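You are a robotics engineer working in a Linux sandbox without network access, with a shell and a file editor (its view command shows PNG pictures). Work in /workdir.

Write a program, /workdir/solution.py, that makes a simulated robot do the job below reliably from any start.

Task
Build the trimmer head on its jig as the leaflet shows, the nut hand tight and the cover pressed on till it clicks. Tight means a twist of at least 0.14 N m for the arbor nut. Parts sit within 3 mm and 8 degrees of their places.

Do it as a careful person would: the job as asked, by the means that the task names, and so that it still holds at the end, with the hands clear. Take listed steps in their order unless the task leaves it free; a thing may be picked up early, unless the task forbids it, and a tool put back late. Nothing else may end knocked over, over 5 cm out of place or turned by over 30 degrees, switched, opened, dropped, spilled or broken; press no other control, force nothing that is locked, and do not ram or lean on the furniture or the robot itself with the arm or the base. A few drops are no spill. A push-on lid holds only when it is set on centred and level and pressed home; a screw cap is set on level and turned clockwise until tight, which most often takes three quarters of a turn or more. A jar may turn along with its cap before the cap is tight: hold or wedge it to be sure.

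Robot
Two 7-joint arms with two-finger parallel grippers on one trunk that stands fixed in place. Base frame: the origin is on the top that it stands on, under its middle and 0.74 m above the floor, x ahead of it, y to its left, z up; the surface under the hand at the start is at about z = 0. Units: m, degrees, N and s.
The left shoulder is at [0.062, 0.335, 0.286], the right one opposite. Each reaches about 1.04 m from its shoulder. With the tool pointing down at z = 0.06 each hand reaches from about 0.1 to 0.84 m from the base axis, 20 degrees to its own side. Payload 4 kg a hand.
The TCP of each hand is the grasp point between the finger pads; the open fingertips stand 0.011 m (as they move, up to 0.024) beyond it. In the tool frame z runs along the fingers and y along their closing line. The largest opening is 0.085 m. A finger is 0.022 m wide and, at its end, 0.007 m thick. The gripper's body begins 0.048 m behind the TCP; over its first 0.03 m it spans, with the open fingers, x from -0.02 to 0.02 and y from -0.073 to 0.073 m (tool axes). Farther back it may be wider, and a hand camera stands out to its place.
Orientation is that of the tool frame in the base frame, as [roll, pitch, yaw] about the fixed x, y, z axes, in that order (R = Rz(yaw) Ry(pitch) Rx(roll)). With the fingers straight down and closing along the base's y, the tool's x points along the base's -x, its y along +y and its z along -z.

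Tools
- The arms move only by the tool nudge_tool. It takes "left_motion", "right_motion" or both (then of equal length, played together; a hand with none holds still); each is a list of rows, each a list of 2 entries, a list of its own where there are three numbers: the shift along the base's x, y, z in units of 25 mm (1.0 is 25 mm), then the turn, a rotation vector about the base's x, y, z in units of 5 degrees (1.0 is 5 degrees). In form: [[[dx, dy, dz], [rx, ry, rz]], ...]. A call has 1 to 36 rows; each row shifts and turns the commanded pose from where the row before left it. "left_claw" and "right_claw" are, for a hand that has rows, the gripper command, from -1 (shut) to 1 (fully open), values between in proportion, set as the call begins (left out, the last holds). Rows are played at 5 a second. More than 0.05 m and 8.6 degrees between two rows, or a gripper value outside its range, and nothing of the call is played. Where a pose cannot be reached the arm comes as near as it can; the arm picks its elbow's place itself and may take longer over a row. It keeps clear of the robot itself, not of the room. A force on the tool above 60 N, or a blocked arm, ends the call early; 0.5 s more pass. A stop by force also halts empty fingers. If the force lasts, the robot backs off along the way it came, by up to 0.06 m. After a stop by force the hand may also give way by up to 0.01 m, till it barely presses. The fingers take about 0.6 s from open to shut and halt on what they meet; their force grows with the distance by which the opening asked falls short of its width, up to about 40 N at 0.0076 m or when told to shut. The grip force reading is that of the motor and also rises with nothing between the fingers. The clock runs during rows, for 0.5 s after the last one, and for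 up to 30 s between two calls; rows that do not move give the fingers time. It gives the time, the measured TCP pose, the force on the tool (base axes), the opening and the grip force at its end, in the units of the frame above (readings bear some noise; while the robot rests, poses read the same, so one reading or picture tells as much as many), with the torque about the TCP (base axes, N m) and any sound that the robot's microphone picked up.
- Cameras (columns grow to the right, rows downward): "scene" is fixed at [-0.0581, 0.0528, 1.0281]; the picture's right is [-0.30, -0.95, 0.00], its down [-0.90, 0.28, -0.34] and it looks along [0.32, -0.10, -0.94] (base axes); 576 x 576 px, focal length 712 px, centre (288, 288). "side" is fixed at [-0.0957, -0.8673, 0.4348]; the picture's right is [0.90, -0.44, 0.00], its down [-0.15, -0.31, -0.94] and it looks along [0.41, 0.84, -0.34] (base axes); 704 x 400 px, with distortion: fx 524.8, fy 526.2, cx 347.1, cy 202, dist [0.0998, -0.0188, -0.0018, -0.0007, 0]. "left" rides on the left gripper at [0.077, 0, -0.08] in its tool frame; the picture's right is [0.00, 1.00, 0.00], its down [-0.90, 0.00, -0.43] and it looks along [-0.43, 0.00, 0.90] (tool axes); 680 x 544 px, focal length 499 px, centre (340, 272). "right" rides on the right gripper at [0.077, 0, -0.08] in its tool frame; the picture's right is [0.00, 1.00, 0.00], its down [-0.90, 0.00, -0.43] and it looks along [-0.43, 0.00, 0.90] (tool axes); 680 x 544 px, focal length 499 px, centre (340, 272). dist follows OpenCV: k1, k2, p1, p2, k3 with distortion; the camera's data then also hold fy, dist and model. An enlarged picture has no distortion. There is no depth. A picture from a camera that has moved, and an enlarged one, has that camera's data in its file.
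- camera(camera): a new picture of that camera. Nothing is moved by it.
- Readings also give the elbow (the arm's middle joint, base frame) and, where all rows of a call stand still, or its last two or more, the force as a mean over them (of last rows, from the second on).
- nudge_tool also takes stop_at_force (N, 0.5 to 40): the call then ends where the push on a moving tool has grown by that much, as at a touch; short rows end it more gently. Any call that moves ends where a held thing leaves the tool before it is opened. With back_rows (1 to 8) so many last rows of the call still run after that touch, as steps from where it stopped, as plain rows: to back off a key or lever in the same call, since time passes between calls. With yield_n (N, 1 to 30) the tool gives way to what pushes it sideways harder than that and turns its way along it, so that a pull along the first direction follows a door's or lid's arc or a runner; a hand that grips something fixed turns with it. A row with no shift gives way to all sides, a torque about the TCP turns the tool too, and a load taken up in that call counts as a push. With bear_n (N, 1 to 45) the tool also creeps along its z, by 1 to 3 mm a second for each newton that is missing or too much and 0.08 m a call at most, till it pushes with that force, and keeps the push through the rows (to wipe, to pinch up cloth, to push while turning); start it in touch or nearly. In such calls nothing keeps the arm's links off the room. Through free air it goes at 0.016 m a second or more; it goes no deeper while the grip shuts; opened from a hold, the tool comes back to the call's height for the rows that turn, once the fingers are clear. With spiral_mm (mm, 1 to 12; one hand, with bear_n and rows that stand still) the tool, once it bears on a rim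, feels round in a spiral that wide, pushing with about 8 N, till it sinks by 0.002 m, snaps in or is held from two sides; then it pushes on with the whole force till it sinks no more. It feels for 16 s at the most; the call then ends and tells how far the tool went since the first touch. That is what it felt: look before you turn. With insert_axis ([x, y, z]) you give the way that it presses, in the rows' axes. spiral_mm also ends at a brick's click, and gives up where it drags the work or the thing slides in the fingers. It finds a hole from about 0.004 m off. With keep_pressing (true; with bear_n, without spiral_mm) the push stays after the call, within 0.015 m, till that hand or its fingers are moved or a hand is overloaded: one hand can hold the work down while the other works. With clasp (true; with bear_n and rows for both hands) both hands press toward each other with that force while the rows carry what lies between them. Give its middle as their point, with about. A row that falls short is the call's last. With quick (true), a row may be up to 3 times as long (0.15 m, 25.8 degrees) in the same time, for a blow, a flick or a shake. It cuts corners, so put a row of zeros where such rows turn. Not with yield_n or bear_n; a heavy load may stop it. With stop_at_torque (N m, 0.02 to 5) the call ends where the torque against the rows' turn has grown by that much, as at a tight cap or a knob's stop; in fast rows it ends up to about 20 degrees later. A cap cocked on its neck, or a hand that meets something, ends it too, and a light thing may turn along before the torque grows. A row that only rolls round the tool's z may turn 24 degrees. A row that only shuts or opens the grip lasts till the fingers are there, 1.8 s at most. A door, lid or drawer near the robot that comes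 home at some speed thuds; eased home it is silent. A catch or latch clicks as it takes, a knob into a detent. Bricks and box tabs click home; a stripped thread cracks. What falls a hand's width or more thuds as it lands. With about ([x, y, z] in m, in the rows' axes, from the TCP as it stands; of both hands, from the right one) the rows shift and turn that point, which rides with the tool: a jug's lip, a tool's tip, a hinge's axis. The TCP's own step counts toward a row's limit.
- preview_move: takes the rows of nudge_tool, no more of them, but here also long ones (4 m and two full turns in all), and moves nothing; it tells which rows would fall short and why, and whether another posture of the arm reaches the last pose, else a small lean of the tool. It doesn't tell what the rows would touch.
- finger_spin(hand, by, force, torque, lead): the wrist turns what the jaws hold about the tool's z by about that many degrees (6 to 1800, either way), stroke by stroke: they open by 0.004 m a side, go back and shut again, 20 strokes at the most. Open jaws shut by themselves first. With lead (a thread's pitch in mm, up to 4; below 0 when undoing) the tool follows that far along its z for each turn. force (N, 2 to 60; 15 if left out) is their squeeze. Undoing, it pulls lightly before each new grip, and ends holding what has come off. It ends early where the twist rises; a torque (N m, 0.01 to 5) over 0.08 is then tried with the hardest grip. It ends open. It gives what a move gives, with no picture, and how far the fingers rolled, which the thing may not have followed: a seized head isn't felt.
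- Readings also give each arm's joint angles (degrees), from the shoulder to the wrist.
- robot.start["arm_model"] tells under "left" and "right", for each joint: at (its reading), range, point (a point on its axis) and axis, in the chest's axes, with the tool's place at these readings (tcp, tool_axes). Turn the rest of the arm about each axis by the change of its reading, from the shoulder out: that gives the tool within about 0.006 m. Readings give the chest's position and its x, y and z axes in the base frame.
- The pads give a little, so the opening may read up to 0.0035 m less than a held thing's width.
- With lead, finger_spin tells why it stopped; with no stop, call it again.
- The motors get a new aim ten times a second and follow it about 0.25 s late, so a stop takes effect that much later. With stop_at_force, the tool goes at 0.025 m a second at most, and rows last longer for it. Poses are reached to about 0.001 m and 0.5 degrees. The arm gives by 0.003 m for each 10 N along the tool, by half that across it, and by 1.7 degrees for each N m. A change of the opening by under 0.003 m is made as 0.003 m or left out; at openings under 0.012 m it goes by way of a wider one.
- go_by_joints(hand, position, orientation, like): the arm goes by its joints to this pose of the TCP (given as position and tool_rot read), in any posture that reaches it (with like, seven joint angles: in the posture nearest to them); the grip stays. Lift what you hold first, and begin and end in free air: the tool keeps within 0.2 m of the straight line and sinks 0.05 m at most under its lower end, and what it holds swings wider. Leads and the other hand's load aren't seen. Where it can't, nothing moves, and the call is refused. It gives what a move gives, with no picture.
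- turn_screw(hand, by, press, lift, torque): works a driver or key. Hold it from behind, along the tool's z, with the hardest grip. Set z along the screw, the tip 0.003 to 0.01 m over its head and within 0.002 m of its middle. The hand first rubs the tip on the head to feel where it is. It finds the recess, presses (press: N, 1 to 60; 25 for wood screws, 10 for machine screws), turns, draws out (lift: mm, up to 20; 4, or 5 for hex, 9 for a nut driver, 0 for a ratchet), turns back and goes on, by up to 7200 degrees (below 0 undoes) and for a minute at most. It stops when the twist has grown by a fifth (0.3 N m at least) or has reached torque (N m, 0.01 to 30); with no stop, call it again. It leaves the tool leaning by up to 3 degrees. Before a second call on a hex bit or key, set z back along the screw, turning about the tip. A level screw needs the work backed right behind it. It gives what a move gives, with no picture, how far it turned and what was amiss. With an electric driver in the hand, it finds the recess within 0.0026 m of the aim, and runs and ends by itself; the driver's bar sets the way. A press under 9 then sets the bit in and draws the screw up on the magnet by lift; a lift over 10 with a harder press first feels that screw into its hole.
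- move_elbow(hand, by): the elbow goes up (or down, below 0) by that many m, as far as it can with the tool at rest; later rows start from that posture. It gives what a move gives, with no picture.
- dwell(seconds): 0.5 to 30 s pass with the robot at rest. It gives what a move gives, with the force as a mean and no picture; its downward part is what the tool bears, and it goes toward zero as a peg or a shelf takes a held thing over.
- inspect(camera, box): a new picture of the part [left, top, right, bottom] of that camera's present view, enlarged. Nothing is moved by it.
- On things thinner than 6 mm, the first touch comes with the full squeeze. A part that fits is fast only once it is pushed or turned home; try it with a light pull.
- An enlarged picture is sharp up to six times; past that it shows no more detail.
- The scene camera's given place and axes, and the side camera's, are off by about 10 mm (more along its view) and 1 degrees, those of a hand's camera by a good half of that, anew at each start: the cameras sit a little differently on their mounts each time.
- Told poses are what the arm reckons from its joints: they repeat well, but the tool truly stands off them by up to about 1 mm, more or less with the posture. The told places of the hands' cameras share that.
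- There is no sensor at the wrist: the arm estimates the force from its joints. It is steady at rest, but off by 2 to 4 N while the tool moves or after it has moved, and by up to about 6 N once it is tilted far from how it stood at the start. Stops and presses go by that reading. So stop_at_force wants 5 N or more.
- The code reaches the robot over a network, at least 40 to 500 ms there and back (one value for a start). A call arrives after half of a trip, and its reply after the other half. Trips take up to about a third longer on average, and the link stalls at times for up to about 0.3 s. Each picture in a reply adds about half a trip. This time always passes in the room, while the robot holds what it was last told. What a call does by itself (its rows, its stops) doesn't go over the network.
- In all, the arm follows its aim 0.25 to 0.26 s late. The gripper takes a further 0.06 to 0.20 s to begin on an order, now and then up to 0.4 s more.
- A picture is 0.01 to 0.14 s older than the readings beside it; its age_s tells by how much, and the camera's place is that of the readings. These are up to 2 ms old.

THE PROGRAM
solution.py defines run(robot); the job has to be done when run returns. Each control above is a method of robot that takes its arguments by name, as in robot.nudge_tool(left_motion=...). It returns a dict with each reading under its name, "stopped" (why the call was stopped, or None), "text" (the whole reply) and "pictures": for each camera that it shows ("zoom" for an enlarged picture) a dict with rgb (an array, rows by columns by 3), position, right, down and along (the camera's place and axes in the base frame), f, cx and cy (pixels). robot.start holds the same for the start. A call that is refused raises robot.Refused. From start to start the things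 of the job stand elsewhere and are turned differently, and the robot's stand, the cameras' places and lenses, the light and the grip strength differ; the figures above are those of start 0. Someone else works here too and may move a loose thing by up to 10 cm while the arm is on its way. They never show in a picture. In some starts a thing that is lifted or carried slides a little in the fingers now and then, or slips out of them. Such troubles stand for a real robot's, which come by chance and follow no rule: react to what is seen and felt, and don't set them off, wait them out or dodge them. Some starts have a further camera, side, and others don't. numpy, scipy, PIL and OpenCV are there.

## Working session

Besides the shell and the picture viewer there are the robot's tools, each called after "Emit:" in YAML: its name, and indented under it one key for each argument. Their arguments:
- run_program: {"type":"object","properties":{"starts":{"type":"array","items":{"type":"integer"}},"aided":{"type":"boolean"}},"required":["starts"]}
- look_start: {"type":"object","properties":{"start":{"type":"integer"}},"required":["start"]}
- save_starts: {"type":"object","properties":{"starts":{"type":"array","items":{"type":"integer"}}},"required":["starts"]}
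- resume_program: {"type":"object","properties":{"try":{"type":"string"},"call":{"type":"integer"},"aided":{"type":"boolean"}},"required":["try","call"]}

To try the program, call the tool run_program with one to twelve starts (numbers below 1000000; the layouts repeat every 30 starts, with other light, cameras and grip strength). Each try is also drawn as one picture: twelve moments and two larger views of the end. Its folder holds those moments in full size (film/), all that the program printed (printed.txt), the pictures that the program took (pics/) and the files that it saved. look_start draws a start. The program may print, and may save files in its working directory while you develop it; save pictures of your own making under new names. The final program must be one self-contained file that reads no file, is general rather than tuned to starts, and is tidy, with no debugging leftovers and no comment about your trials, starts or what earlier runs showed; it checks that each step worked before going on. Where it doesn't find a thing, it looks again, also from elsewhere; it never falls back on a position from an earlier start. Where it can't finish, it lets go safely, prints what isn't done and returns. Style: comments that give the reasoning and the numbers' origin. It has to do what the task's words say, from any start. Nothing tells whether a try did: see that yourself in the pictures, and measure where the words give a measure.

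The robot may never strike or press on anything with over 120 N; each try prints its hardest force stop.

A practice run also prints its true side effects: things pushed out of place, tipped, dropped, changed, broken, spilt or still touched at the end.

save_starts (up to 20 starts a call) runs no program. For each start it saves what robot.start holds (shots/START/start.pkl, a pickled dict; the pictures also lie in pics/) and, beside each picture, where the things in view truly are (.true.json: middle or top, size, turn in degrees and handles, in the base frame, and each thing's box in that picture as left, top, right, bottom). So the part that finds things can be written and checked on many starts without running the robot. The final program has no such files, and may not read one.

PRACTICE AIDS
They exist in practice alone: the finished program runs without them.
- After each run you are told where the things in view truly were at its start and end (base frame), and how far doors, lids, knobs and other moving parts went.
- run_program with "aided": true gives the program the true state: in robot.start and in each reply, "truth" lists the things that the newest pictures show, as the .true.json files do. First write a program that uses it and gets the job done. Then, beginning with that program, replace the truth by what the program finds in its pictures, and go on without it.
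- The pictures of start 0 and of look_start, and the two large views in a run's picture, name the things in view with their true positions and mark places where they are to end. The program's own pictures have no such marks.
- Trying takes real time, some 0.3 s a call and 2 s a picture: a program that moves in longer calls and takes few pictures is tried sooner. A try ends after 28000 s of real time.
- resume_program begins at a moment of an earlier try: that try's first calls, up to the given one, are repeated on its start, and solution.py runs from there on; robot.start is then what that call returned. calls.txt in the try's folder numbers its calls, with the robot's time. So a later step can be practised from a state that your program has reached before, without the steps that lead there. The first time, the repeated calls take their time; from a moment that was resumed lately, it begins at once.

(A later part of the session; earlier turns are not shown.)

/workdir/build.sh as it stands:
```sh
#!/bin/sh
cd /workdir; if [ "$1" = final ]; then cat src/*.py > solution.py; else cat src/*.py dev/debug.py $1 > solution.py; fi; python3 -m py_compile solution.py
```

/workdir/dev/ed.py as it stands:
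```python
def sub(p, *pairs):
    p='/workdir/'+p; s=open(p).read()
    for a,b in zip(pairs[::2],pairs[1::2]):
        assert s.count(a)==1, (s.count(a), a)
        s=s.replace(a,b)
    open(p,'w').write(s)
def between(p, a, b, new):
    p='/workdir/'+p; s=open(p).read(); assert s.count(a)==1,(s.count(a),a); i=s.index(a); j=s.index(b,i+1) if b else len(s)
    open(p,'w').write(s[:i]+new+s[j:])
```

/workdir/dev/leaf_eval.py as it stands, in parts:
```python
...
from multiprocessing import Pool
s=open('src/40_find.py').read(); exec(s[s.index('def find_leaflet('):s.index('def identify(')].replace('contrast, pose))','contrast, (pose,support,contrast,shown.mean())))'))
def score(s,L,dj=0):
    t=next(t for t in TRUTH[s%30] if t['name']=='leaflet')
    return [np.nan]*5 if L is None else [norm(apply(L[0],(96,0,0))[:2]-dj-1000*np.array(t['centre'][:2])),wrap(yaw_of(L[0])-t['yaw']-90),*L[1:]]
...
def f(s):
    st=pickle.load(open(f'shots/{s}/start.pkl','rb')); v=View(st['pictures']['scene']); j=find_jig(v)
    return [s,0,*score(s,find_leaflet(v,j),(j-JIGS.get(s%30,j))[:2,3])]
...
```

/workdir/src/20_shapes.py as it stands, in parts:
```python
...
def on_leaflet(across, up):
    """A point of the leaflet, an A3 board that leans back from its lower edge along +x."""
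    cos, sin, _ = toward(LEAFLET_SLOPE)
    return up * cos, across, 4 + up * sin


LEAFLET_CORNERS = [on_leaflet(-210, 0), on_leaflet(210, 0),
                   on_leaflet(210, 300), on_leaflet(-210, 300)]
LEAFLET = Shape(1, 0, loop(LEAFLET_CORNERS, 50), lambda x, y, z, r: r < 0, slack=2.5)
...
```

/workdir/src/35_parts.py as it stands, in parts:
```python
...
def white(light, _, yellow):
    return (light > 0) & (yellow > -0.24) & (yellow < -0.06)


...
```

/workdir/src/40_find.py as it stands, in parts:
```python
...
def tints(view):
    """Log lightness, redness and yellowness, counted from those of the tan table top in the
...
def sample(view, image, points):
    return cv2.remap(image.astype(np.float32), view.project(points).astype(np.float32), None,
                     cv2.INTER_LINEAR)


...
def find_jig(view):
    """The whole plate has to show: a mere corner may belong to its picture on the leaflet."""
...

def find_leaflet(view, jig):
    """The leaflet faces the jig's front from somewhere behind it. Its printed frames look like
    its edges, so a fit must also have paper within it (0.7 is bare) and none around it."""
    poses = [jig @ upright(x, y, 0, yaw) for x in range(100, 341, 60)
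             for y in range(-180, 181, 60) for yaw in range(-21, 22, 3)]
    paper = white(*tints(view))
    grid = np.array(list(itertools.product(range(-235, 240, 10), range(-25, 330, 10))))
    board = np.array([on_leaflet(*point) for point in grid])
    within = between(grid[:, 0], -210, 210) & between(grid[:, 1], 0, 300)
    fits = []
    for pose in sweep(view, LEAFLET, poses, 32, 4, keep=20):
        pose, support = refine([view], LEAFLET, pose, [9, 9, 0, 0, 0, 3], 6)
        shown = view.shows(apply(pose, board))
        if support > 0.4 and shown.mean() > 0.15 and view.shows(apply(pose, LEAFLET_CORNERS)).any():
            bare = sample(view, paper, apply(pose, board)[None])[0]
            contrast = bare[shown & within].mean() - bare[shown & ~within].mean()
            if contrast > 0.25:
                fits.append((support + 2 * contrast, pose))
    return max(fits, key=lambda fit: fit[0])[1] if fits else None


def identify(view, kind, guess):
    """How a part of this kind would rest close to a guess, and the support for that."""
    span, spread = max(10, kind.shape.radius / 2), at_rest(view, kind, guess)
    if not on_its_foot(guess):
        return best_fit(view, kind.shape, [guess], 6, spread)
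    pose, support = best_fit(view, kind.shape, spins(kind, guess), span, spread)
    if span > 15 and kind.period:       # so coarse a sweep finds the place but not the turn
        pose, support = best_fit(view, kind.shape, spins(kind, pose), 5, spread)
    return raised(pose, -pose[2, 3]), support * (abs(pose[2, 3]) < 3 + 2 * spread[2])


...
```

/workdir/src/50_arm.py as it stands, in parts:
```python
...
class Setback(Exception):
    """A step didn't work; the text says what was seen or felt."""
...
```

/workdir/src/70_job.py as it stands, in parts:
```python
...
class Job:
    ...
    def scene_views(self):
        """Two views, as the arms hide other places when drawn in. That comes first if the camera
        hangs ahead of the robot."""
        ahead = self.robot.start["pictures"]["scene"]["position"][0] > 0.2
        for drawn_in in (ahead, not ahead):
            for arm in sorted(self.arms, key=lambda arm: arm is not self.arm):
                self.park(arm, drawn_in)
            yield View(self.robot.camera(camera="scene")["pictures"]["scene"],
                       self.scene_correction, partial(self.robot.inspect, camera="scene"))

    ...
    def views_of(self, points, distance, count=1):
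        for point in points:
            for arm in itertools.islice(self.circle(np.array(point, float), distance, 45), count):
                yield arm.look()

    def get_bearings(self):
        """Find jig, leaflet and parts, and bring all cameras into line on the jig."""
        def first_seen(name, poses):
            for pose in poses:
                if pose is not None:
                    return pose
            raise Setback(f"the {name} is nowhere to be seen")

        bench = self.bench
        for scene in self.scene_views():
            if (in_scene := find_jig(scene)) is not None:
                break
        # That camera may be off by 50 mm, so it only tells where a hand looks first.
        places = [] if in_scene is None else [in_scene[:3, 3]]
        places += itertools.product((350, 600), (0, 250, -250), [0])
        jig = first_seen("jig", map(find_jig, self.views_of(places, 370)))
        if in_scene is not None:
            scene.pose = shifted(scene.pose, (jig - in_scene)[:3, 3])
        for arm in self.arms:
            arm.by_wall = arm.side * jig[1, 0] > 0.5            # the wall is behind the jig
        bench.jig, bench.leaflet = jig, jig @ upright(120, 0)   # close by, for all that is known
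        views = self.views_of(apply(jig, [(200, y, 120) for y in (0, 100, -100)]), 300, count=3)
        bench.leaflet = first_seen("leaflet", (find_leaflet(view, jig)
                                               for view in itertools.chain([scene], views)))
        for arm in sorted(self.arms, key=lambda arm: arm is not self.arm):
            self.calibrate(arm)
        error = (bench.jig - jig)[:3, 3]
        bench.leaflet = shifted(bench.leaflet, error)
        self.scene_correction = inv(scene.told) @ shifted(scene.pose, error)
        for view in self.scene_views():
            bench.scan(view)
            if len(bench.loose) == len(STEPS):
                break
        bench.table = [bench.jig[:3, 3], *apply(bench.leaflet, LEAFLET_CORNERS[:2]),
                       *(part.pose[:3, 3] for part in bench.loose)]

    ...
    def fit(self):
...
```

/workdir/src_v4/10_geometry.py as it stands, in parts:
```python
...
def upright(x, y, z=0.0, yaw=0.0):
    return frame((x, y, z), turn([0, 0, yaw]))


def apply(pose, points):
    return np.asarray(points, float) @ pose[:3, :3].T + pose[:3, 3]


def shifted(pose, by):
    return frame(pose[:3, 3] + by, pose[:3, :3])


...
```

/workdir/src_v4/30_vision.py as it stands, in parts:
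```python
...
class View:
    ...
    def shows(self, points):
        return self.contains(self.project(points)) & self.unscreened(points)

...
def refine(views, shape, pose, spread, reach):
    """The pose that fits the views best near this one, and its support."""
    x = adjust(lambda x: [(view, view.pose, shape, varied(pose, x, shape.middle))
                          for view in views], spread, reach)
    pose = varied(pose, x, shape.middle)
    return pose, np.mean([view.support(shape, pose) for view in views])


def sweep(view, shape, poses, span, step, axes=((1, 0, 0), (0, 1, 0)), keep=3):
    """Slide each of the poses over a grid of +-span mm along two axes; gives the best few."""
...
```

```bash
cd /workdir && python3 - <<'E'
exec(open('dev/ed.py').read())
between('src/40_find.py', 'def find_leaflet(', 'def identify(', '''def leaflet_fits(view, jig):
    """The leaflet faces the jig's front from somewhere behind it. Its printed frames look like
    its edges, so a fit must also have paper within it (0.7 is bare) and none around it."""
    poses = [jig @ upright(x, y, 0, yaw) for x in range(100, 341, 60)
             for y in range(-180, 181, 60) for yaw in range(-21, 22, 3)]
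    paper = white(*tints(view))
    grid = np.array(list(itertools.product(range(-235, 240, 10), range(-25, 330, 10))))
    board = np.array([on_leaflet(*point) for point in grid])
    within = between(grid[:, 0], -210, 210) & between(grid[:, 1], 0, 300)
    for pose in sweep(view, LEAFLET, poses, 32, 4, keep=20):
        pose, support = refine([view], LEAFLET, pose, [9, 9, 0, 0, 0, 3], 6)
        shown = view.shows(apply(pose, board))
        if support > 0.4 and shown.mean() > 0.15 and view.shows(apply(pose, LEAFLET_CORNERS)).any():
            bare = sample(view, paper, apply(pose, board)[None])[0]
            contrast = bare[shown & within].mean() - bare[shown & ~within].mean()
            if contrast > 0.25:
                yield pose, support


def find_leaflet(views, jig):
    """A fit that has slid along one edge still has a support of up to 0.7, so look for better."""
    best = None, 0
    for view in views:
        best = max([best, *leaflet_fits(view, jig)], key=lambda fit: fit[1])
        if best[1] > 0.85:
            break
    return best[0]


''')
between('src/70_job.py', '    def get_bearings(self):', '        for arm in sorted(self.arms, key=lambda arm: arm is not self.arm):\n            self.calibrate', '''    def get_bearings(self):
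        """Find jig, leaflet and parts, and bring all cameras into line on the jig."""
        bench = self.bench
        for scene in self.scene_views():
            if (in_scene := find_jig(scene)) is not None:
                break
        # That camera may be off by 50 mm, so it only tells where a hand looks first.
        places = [] if in_scene is None else [in_scene[:3, 3]]
        places += itertools.product((350, 600), (0, 250, -250), [0])
        for jig in map(find_jig, self.views_of(places, 370)):
            if jig is not None:
                break
        else:
            raise Setback("the jig is nowhere to be seen")
        if in_scene is not None:
            scene.pose = shifted(scene.pose, (jig - in_scene)[:3, 3])
        for arm in self.arms:
            arm.by_wall = arm.side * jig[1, 0] > 0.5            # the wall is behind the jig
        bench.jig, bench.leaflet = jig, jig @ upright(120, 0)   # close by, for all that is known
        views = self.views_of(apply(jig, [(200, y, 120) for y in (0, 100, -100)]), 300, count=2)
        leaflet = find_leaflet(itertools.chain([scene], views), jig)
        if leaflet is None:
            raise Setback("the leaflet is nowhere to be seen")
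''')
sub('src/70_job.py', 'shifted(bench.leaflet, error)', 'shifted(leaflet, error)')
s=open('dev/leaf_eval.py').read()
s=s.replace(s[s.index("s=open('src/40"):s.index('def score')], "def find_leaflet(v,j):\n    b=max(leaflet_fits(v,j),key=lambda f:f[1],default=None); return b and (*b,0,0)\n"); open('dev/leaf_eval.py','w').write(s)
E
python3 dev/leaf_eval.py; python3 dev/lint.py; ./build.sh
```

```text
[[142.    28.     4.87  -0.49   0.94   0.     0.  ]
 [152.    21.     3.35  -0.41   1.     0.     0.  ]
 [155.    19.     5.72   0.06   1.     0.     0.  ]
 [155.    23.     5.8    0.13   0.78   0.     0.  ]
 [155.    26.     5.48   0.04   1.     0.     0.  ]
 [159.    30.     6.42   1.45   1.     0.     0.  ]
 [160.    22.     2.67  -0.05   0.88   0.     0.  ]
 [160.    26.     2.33  -0.17   0.98   0.     0.  ]] 3.5283679962158203
none [155.]
115
[[105.     0.   113.74  -0.7    0.56   0.     0.  ]
 [106.     0.    93.2   -6.     0.55   0.     0.  ]
 [ 80.     0.    88.73  -1.66   0.81   0.     0.  ]
 [159.   -88.    43.74   1.63   0.72   0.     0.  ]
 [ 64.     0.    19.47   0.21   0.66   0.     0.  ]
 [123.     0.    19.45   1.52   0.62   0.     0.  ]
 [ 65.     0.    16.9    0.86   0.74   0.     0.  ]]
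[[ 1.27 -1.58  0.6   0.    0.  ]
 [ 5.25 -0.02  0.77  0.    0.  ]
 [17.67  1.53  0.99  0.    0.  ]]
unused ['run', '_', '__init__']
undefined set()
local solid {'x'}
local solid {'y', 'x'}
local solid {'y', 'x'}
local solid {'y', 'x'}
```

```bash
cd /workdir && python3 - <<'E'
exec(open('dev/ed.py').read())
sub('src/40_find.py', '                yield pose, support\n', '                yield pose, support, contrast\n', '''    best = None, 0
''', '''    best = None, 0, 0
''', 'key=lambda fit: fit[1])\n        if best', 'key=lambda fit: fit[1] + 2 * fit[2])\n        if best', 'a support of up to 0.7', 'a support of up to 0.8')
E
./build.sh; grep -n "lowered\|lower/\|seat \|load" runs/050_start154/log.txt | sed -n '20,36p' | cut -c1-260
```

```text
141:seat [ 0.2 0.1 -0. 0. 0. -0. ]
143:. l 405.8 lower/feel [304.2 -99.6 111. ] h0 t0 F [-0. -0. 0.] w7.3 {'stopped': 'touch'}
144:. l 411.0 lower/stay [ 299.9 -102.6 104.8] h0 t1 F [ 1. -1. 1.] w7.3 {'stopped': 'stopped in row 3 (left hand): it sank and bears again, or is held from two sides; the commanded pose is now the measured one', 'the left tool went sin': '[-0.0044, -0.0029, -
145:lowered False gap 10.2 [-5. -3.3]
148:load [ 0.4 0.2 -29.6 -0.7 -0.3 -0.1] 0.76 #27
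149:seat [ 0.2 0.1 -0. 0. 0. -0. ]
151:. l 415.9 lower/feel [ 304.7 -100. 110.8] h0 t1 F [ 0. -3. -0.] w7.3 {'stopped': 'touch'}
152:. l 421.1 lower/stay [ 300.6 -102.7 105. ] h0 t1 F [ 0. -3. 1.] w7.3 {'stopped': 'stopped in row 3 (left hand): it sank and bears again, or is held from two sides; the commanded pose is now the measured one', 'the left tool went sin': '[-0.0042, -0.0026, -
153:lowered False gap 10.4 [-4.3 -3.4]
156:load [ 0.4 0.2 -29.6 -0.9 -0.3 -0.1] 0.77 #28
157:seat [ 1.3 1.9 -0. 0. 0. -0.1]
159:. l 427.1 lower/feel [306.1 -97.9 97.4] h1 t1 F [ 1. -0. -1.] w7.3 {'stopped': 'touch'}
160:. l 436.8 lower/stay [305.8 -97.1 94.7] h0 t0 F [-0. 1. 1.] w7.3 {'stopped': 'stopped in row 3 (left hand): it sank and bears again, or is held from two sides; the commanded pose is now the measured one', 'the left tool went sin': '[-0.0005, 0.0007, 0.0]'}
161:lowered True gap 0.1 [0.5 0.1]
179:load [ 7.6 0.4 -27.4 22.1 20.8 -130.9] 0.89 #32
181:load [ 7.7 0.5 -27.3 22.2 20.8 -130.9] 0.89 #33
194:load [ 0.1 0.4 -29.7 -0.3 -0. -104.7] 0.87 #36
```

Emit:
run_program:
  starts: [155,164,165,166,167,168,169,170,171,173,174,179]

```text
start 155: the program ran to its end; ended at 562 s after 296 calls; force stops 0; side effects: none; picture: runs/052_start155/film.png
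truly, at the start (base frame, m): head housing middle [0.588, 0.052, 0.018], turned -29.0 degrees; line eyelet middle [0.141, -0.134, 0.008], turned 65.0 degrees; line eyelet middle [0.486, 0.187, 0.008], turned -40.0 degrees; head spring middle [0.667, 0.17, 0.012], turned -48.0 degrees; wound spool middle [0.222, -0.069, 0.018], turned 92.0 degrees; bump knob middle [0.351, 0.084, 0.014], turned 104.0 degrees; arbor nut middle [0.527, -0.172, 0.008], turned -112.0 degrees; head cover middle [0.199, 0.196, 0.01], turned -137.0 degrees; leaflet middle [0.522, -0.331, 0.133], turned -180.0 degrees
truly, at the end (base frame, m): head housing middle [0.45, -0.005, 0.063], turned 0.0 degrees; line eyelet middle [0.402, -0.005, 0.073], turned 0.0 degrees; line eyelet middle [0.498, -0.005, 0.073], turned 180.0 degrees; head spring middle [0.45, -0.004, 0.061], turned -48.0 degrees; wound spool middle [0.449, -0.004, 0.071], turned 91.0 degrees; bump knob middle [0.45, -0.004, 0.091], turned 104.0 degrees; arbor nut middle [0.45, -0.005, 0.061], turned -116.0 degrees; head cover middle [0.45, -0.005, 0.086], turned -134.0 degrees; leaflet middle [0.522, -0.331, 0.133], turned -180.0 degrees
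Trying again, as the housing is no longer under the hand.
The trimmer head is built.

start 164: the program ran to its end; ended at 662 s after 314 calls; force stops 0; side effects: none; picture: runs/052_start164/film.png
truly, at the start (base frame, m): head housing middle [0.367, 0.244, 0.018], turned -37.0 degrees; line eyelet middle [0.342, -0.252, 0.008], turned -140.0 degrees; line eyelet middle [0.412, -0.107, 0.008], turned 60.0 degrees; head spring middle [0.121, 0.247, 0.012], turned 170.0 degrees; wound spool middle [0.309, -0.134, 0.018], turned 160.0 degrees; bump knob middle [0.044, -0.194, 0.014], turned 7.0 degrees; arbor nut middle [0.194, 0.167, 0.008], turned 105.0 degrees; head cover middle [0.452, -0.306, 0.01], turned 108.0 degrees; leaflet middle [0.616, 0.071, 0.133], turned -91.0 degrees
truly, at the end (base frame, m): head housing middle [0.305, 0.05, 0.063], turned -89.0 degrees; line eyelet middle [0.306, 0.002, 0.073], turned -89.0 degrees; line eyelet middle [0.305, 0.098, 0.073], turned 89.0 degrees; head spring middle [0.305, 0.05, 0.061], turned -178.0 degrees; wound spool middle [0.305, 0.05, 0.071], turned 165.0 degrees; bump knob middle [0.305, 0.05, 0.091], turned 7.0 degrees; arbor nut middle [0.305, 0.05, 0.061], turned 102.0 degrees; head cover middle [0.305, 0.05, 0.086], turned 112.0 degrees; leaflet middle [0.616, 0.071, 0.133], turned -91.0 degrees
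Trying again, as the nut is no longer under the hand.
The trimmer head is built.

start 165: the program ran to its end; ended at 689 s after 344 calls; force stops 0; side effects: none; picture: runs/052_start165/film.png
truly, at the start (base frame, m): head housing middle [0.412, 0.076, 0.018], turned -15.0 degrees; line eyelet middle [0.44, -0.123, 0.008], turned 175.0 degrees; line eyelet middle [0.344, -0.267, 0.008], turned -37.0 degrees; head spring middle [0.29, 0.105, 0.012], turned 52.0 degrees; wound spool middle [0.123, 0.002, 0.018], turned -66.0 degrees; bump knob middle [0.219, -0.441, 0.014], turned -17.0 degrees; arbor nut middle [0.348, 0.258, 0.008], turned -169.0 degrees; head cover middle [0.451, -0.298, 0.01], turned -175.0 degrees; leaflet middle [0.63, -0.006, 0.133], turned -90.0 degrees
truly, at the end (base frame, m): head housing middle [0.355, -0.1, 0.063], turned -91.0 degrees; line eyelet middle [0.355, -0.052, 0.073], turned 89.0 degrees; line eyelet middle [0.354, -0.148, 0.073], turned 89.0 degrees; head spring middle [0.355, -0.1, 0.061], turned -121.0 degrees; wound spool middle [0.355, -0.1, 0.071], turned -67.0 degrees; bump knob middle [0.355, -0.1, 0.091], turned 11.0 degrees; arbor nut middle [0.355, -0.1, 0.061], turned -168.0 degrees; head cover middle [0.355, -0.1, 0.086], turned -176.0 degrees
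Trying again, as the part has slipped from the right hand.
The trimmer head is built.

start 166: the program ran to its end; ended at 588 s after 325 calls; force stops 0; side effects: none; picture: runs/052_start166/film.png
truly, at the start (base frame, m): head housing middle [0.366, 0.267, 0.018], turned 52.0 degrees; line eyelet middle [0.402, 0.1, 0.008], turned 159.0 degrees; line eyelet middle [0.259, -0.011, 0.008], turned 16.0 degrees; head spring middle [0.206, -0.019, 0.012], turned 126.0 degrees; wound spool middle [0.35, -0.224, 0.018], turned -31.0 degrees; bump knob middle [0.181, -0.229, 0.014], turned 9.0 degrees; arbor nut middle [0.23, 0.11, 0.008], turned -6.0 degrees; head cover middle [0.531, -0.251, 0.01], turned -81.0 degrees; leaflet middle [0.635, 0.12, 0.133], turned -85.0 degrees
truly, at the end (base frame, m): head housing middle [0.355, 0.0, 0.063], turned 89.0 degrees; line eyelet middle [0.356, 0.048, 0.073], turned 89.0 degrees; line eyelet middle [0.354, -0.048, 0.073], turned 89.0 degrees; head spring middle [0.355, 0.0, 0.061], turned 124.0 degrees; wound spool middle [0.356, 0.0, 0.071], turned -30.0 degrees; bump knob middle [0.356, 0.0, 0.091], turned 9.0 degrees; arbor nut middle [0.355, 0.0, 0.061], turned -18.0 degrees; head cover middle [0.355, 0.0, 0.086], turned -81.0 degrees; leaflet middle [0.635, 0.12, 0.133], turned -85.0 degrees
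Trying again, as the spool has left the fingers.
The trimmer head is built.

start 167: the program ran to its end; ended at 751 s after 467 calls; force stops 0; side effects: none; picture: runs/052_start167/film.png
truly, at the start (base frame, m): head housing middle [0.372, 0.132, 0.018], turned -164.0 degrees; line eyelet middle [0.357, -0.257, 0.008], turned -11.0 degrees; line eyelet middle [0.27, 0.06, 0.008], turned -99.0 degrees; head spring middle [0.162, -0.006, 0.012], turned -115.0 degrees; wound spool middle [0.165, -0.126, 0.018], turned 109.0 degrees; bump knob middle [0.18, -0.354, 0.014], turned 114.0 degrees; arbor nut middle [0.313, -0.221, 0.008], turned -175.0 degrees; head cover middle [0.336, -0.404, 0.01], turned -63.0 degrees; leaflet middle [0.641, -0.014, 0.133], turned -88.0 degrees
truly, at the end (base frame, m): head housing middle [0.355, -0.05, 0.063], turned -90.0 degrees; line eyelet middle [0.355, -0.098, 0.073], turned 90.0 degrees; line eyelet middle [0.355, -0.002, 0.073], turned -90.0 degrees; wound spool middle [0.355, -0.05, 0.071], turned 108.0 degrees; bump knob middle [0.355, -0.05, 0.092], turned 115.0 degrees; arbor nut middle [0.355, -0.05, 0.061], turned 178.0 degrees; head cover middle [0.355, -0.05, 0.086], turned -62.0 degrees
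Trying again, as the part has slipped from the left hand.
Trying again, as the part has slipped from the left hand.
Trying again, as the part has slipped from the left hand.
The trimmer head is built.

start 168: the program ran to its end; ended at 611 s after 304 calls; force stops 0; side effects: none; picture: runs/052_start168/film.png
truly, at the start (base frame, m): head housing middle [0.323, 0.251, 0.018], turned 123.0 degrees; line eyelet middle [0.258, 0.114, 0.008], turned -27.0 degrees; line eyelet middle [0.311, -0.037, 0.008], turned -31.0 degrees; head spring middle [0.417, 0.471, 0.012], turned -46.0 degrees; wound spool middle [0.205, -0.166, 0.018], turned 13.0 degrees; bump knob middle [0.167, 0.047, 0.014], turned -136.0 degrees; arbor nut middle [0.365, -0.023, 0.008], turned 6.0 degrees; head cover middle [0.364, -0.182, 0.01], turned -89.0 degrees; leaflet middle [0.567, 0.101, 0.133], turned -88.0 degrees
truly, at the end (base frame, m): head housing middle [0.355, 0.1, 0.063], turned 89.0 degrees; line eyelet middle [0.355, 0.148, 0.073], turned -91.0 degrees; line eyelet middle [0.354, 0.053, 0.073], turned -90.0 degrees; head spring middle [0.355, 0.101, 0.061], turned -46.0 degrees; wound spool middle [0.355, 0.1, 0.071], turned 14.0 degrees; bump knob middle [0.355, 0.101, 0.091], turned -135.0 degrees; arbor nut middle [0.355, 0.1, 0.061], turned 13.0 degrees; head cover middle [0.355, 0.1, 0.086], turned -87.0 degrees; leaflet middle [0.567, 0.101, 0.133], turned -88.0 degrees
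Trying again, as the cover is no longer under the hand.
The trimmer head is built.

start 169: the program ran to its end; ended at 599 s after 277 calls; force stops 0; side effects: none; picture: runs/052_start169/film.png
truly, at the start (base frame, m): head housing middle [0.678, -0.126, 0.018], turned 119.0 degrees; line eyelet middle [0.387, 0.019, 0.008], turned 42.0 degrees; line eyelet middle [0.444, -0.033, 0.008], turned 37.0 degrees; head spring middle [0.671, 0.201, 0.012], turned -157.0 degrees; wound spool middle [0.568, 0.154, 0.018], turned 159.0 degrees; bump knob middle [0.459, 0.116, 0.014], turned -120.0 degrees; arbor nut middle [0.675, 0.259, 0.008], turned -168.0 degrees; head cover middle [0.174, -0.106, 0.01], turned 160.0 degrees; leaflet middle [0.669, -0.326, 0.133], turned -179.0 degrees
truly, at the end (base frame, m): head housing middle [0.55, -0.005, 0.063], turned -178.0 degrees; line eyelet middle [0.502, -0.007, 0.073], turned 2.0 degrees; line eyelet middle [0.598, -0.004, 0.073], turned 2.0 degrees; head spring middle [0.55, -0.006, 0.061], turned -157.0 degrees; wound spool middle [0.55, -0.005, 0.071], turned 159.0 degrees; bump knob middle [0.55, -0.005, 0.092], turned -120.0 degrees; arbor nut middle [0.55, -0.005, 0.061], turned -175.0 degrees; head cover middle [0.55, -0.005, 0.086], turned 161.0 degrees; leaflet middle [0.669, -0.326, 0.133], turned -179.0 degrees
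The trimmer head is built.

start 170: the program ran to its end; ended at 562 s after 286 calls; force stops 0; side effects: none; picture: runs/052_start170/film.png
truly, at the start (base frame, m): head housing middle [0.149, -0.017, 0.018], turned 75.0 degrees; line eyelet middle [0.275, -0.06, 0.008], turned 164.0 degrees; line eyelet middle [0.303, -0.228, 0.008], turned -1.0 degrees; head spring middle [0.255, 0.127, 0.012], turned 162.0 degrees; wound spool middle [0.389, 0.023, 0.018], turned 51.0 degrees; bump knob middle [0.213, -0.266, 0.014], turned 90.0 degrees; arbor nut middle [0.156, 0.078, 0.008], turned -96.0 degrees; head cover middle [0.533, -0.32, 0.01], turned 61.0 degrees; leaflet middle [0.66, 0.031, 0.133], turned -95.0 degrees
truly, at the end (base frame, m): head housing middle [0.355, -0.1, 0.063], turned 90.0 degrees; line eyelet middle [0.355, -0.052, 0.073], turned 90.0 degrees; line eyelet middle [0.356, -0.148, 0.073], turned 90.0 degrees; wound spool middle [0.355, -0.1, 0.071], turned 53.0 degrees; bump knob middle [0.355, -0.101, 0.091], turned 91.0 degrees; head cover middle [0.355, -0.1, 0.086], turned 62.0 degrees
The trimmer head is built.

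start 171: the program ran to its end; ended at 648 s after 304 calls; force stops 0; side effects: none; picture: runs/052_start171/film.png
truly, at the start (base frame, m): head housing middle [0.723, -0.048, 0.018], turned -106.0 degrees; line eyelet middle [0.419, 0.098, 0.008], turned 180.0 degrees; line eyelet middle [0.563, 0.152, 0.008], turned -104.0 degrees; head spring middle [0.794, 0.182, 0.012], turned -38.0 degrees; wound spool middle [0.437, 0.008, 0.018], turned 85.0 degrees; bump knob middle [0.362, 0.167, 0.014], turned 83.0 degrees; arbor nut middle [0.422, -0.126, 0.008], turned 59.0 degrees; head cover middle [0.197, 0.055, 0.01], turned 99.0 degrees; leaflet middle [0.561, -0.295, 0.133], turned -177.0 degrees
truly, at the end (base frame, m): head housing middle [0.55, -0.005, 0.063], turned 0.0 degrees; line eyelet middle [0.503, -0.005, 0.073], turned 180.0 degrees; line eyelet middle [0.598, -0.005, 0.073], turned 179.0 degrees; head spring middle [0.551, -0.005, 0.061], turned -38.0 degrees; wound spool middle [0.551, -0.005, 0.071], turned 85.0 degrees; bump knob middle [0.551, -0.005, 0.091], turned 83.0 degrees; arbor nut middle [0.55, -0.005, 0.061], turned -121.0 degrees; head cover middle [0.55, -0.005, 0.086], turned 98.0 degrees; leaflet middle [0.561, -0.295, 0.133], turned -177.0 degrees
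Trying again, as the cover is no longer under the hand.
The trimmer head is built.

start 173: the program ran to its end; ended at 587 s after 304 calls; force stops 0; side effects: none; picture: runs/052_start173/film.png
truly, at the start (base frame, m): head housing middle [0.63, 0.203, 0.018], turned -120.0 degrees; line eyelet middle [0.31, 0.045, 0.008], turned -34.0 degrees; line eyelet middle [0.403, 0.071, 0.008], turned -152.0 degrees; head spring middle [0.868, -0.044, 0.012], turned -88.0 degrees; wound spool middle [0.373, 0.197, 0.018], turned -112.0 degrees; bump knob middle [0.448, -0.052, 0.014], turned 64.0 degrees; arbor nut middle [0.508, 0.128, 0.008], turned -7.0 degrees; head cover middle [0.29, -0.205, 0.01], turned 155.0 degrees; leaflet middle [0.639, -0.285, 0.133], turned 177.0 degrees
truly, at the end (base frame, m): head housing middle [0.55, -0.005, 0.063], turned -177.0 degrees; line eyelet middle [0.503, -0.007, 0.073], turned 3.0 degrees; line eyelet middle [0.598, -0.003, 0.073], turned -178.0 degrees; head spring middle [0.551, -0.005, 0.061], turned -87.0 degrees; wound spool middle [0.551, -0.005, 0.071], turned -111.0 degrees; bump knob middle [0.551, -0.005, 0.091], turned 66.0 degrees; arbor nut middle [0.55, -0.005, 0.061], turned -4.0 degrees; head cover middle [0.55, -0.005, 0.086], turned 156.0 degrees; leaflet middle [0.639, -0.285, 0.133], turned 177.0 degrees
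The trimmer head is built.

start 174: the program ran to its end; ended at 692 s after 308 calls; force stops 0; side effects: none; picture: runs/052_start174/film.png
truly, at the start (base frame, m): head housing middle [0.624, 0.235, 0.018], turned 67.0 degrees; line eyelet middle [0.605, -0.027, 0.008], turned -53.0 degrees; line eyelet middle [0.239, -0.033, 0.008], turned -66.0 degrees; head spring middle [0.678, 0.042, 0.012], turned -85.0 degrees; wound spool middle [0.196, 0.205, 0.018], turned 115.0 degrees; bump knob middle [0.41, 0.189, 0.014], turned -165.0 degrees; arbor nut middle [0.552, 0.033, 0.008], turned 58.0 degrees; head cover middle [0.215, -0.193, 0.01], turned 5.0 degrees; leaflet middle [0.563, -0.283, 0.133], turned 172.0 degrees
truly, at the end (base frame, m): head housing middle [0.45, -0.005, 0.063], turned 1.0 degrees; line eyelet middle [0.498, -0.004, 0.073], turned -1.0 degrees; line eyelet middle [0.403, -0.005, 0.073], turned 0.0 degrees; head spring middle [0.451, -0.005, 0.061], turned -84.0 degrees; wound spool middle [0.45, -0.005, 0.071], turned 114.0 degrees; bump knob middle [0.451, -0.005, 0.091], turned -166.0 degrees; arbor nut middle [0.45, -0.005, 0.061], turned 57.0 degrees; head cover middle [0.45, -0.005, 0.086], turned 5.0 degrees; leaflet middle [0.563, -0.283, 0.133], turned 172.0 degrees
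Trying again, as the cover is no longer under the hand.
The trimmer head is built.

start 179: the program ran to its end; ended at 577 s after 285 calls; force stops 0; side effects: none; picture: runs/052_start179/film.png
truly, at the start (base frame, m): head housing middle [0.588, 0.136, 0.018], turned 97.0 degrees; line eyelet middle [0.284, -0.032, 0.008], turned -155.0 degrees; line eyelet middle [0.563, 0.034, 0.008], turned -37.0 degrees; head spring middle [0.646, 0.014, 0.012], turned -114.0 degrees; wound spool middle [0.422, -0.126, 0.018], turned -88.0 degrees; bump knob middle [0.244, 0.202, 0.014], turned -45.0 degrees; arbor nut middle [0.292, 0.119, 0.008], turned -138.0 degrees; head cover middle [0.226, -0.129, 0.01], turned -170.0 degrees; leaflet middle [0.528, -0.299, 0.133], turned -175.0 degrees
truly, at the end (base frame, m): head housing middle [0.45, -0.006, 0.063], turned -180.0 degrees; line eyelet middle [0.403, -0.006, 0.073], turned -180.0 degrees; line eyelet middle [0.498, -0.006, 0.073], turned 1.0 degrees; head spring middle [0.451, -0.005, 0.061], turned -116.0 degrees; wound spool middle [0.451, -0.006, 0.071], turned -89.0 degrees; bump knob middle [0.451, -0.006, 0.091], turned -45.0 degrees; arbor nut middle [0.45, -0.005, 0.061], turned -139.0 degrees; head cover middle [0.45, -0.006, 0.086], turned -170.0 degrees; leaflet middle [0.528, -0.299, 0.133], turned -175.0 degrees
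The trimmer head is built.
```

```bash
cd /workdir; cat > sm.sh <<'E'
#!/bin/sh
cd /workdir; python3 dev/sm.py $* | sed 's/<[0-9]*:leaflet/</; s/the part has slipped from the [a-z]* hand/slip/g; s/is no longer under the hand/moved/g' | cut -c1-700
E
chmod +x sm.sh; ./sm.sh 052
```

```text
052_start155  < [ 525. -330.] -90 loose 8> hou:l4 [37:the housing moved] hou:l4 SP | nut:r7 | eye:l8 | eye:l13 | spr:l4 | spo:l8 | kno:l4 | cov:r18 *snap* |
052_start164  < [615. 73.] -1 loose 8> hou:l4 L.60 | nut:r13 [59:the nut moved] nut:r28 SP | eye:l7 | eye:l8 L.62 | spr:r114 spr:r4 | spo:l8 SP | kno:l30 SP | cov:r8 *snap* |
052_start165  < [628. -5.] 0 loose 8> hou:l4 | nut:r7 | eye:l11 | eye:r105 eye:r8 | spr:r4 *thud* [157:slip] x109/.17 spr:r4 | spo:r8 spo:r8 | kno:r117 kno:r5 | cov:r8 *snap* |
052_start166  < [633. 118.] 5 loose 8> hou:l4 | nut:r7 | eye:r7 | eye:l12 eye:l106 eye:l7 | spr:l4 spr:l4 | spo:l8 [186:the spool has left the fingers] x0/.83v72 spo:l24 | kno:l24 | cov:r8 *snap* |
052_start167  < [643. -16.] 2 loose 8> hou:r4 | nut:l7 | eye:l8 [89:slip] x180/.92v66 eye:l10 [111:slip] x1/.68v84 eye:l7 | eye:r106 eye:r8 | spr:l4 | spo:l10 [221:slip] x0/.80v68 spo:l10 |~~~ kno:l117 kno:l5 | cov:r22 *snap* |
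052_start168  < [565. 106.] 2 loose 8> hou:r5 SP | nut:r7 | eye:r7 | eye:r105 eye:r7 | spr:l4 | spo:l13 | kno:r4 | cov:l8 [233:the cover moved] cov:l8 *snap* |
052_start169  < [ 672. -323.] -89 loose 8> hou:r4 SP | nut:l7 | eye:l7 | eye:l32 | spr:l4 | spo:l8 | kno:l4 | cov:l8 *snap* |
052_start170  < [652. 36.] -4 loose 8> hou:r4 | nut:r7 | eye:l8 | eye:r124 eye:r7 | spr:r4 | spo:l8 | kno:l22 SP | cov:r8 *snap* |
052_start171  < [ 560. -294.] -88 loose 8> hou:r10 | nut:r7 | eye:l7 | eye:r8 | spr:l109 spr:l4 | spo:l8 | kno:l4 | cov:r8 [228:the cover moved] cov:r8 *snap* |
052_start173  < [ 636. -284.] -93 loose 8> hou:l4 SP | nut:l7 SP | eye:r7 SP | eye:l8 | spr:l119 spr:l4 | spo:r8 | kno:r4 | cov:l8 *snap* |
052_start174  < [ 560. -280.] -98 loose 8> hou:l4 | nut:l7 | eye:r7 | eye:r8 L.60 | spr:l10 | spo:r21 | kno:r4 | cov:l17 [222:the cover moved] cov:l8 *snap* |
052_start179  < [ 526. -297.] -86 loose 8> hou:l4 L.64 | nut:r7 | eye:l7 | eye:r8 | spr:l8 | spo:r8 | kno:r7 | cov:l8 *snap* |
```

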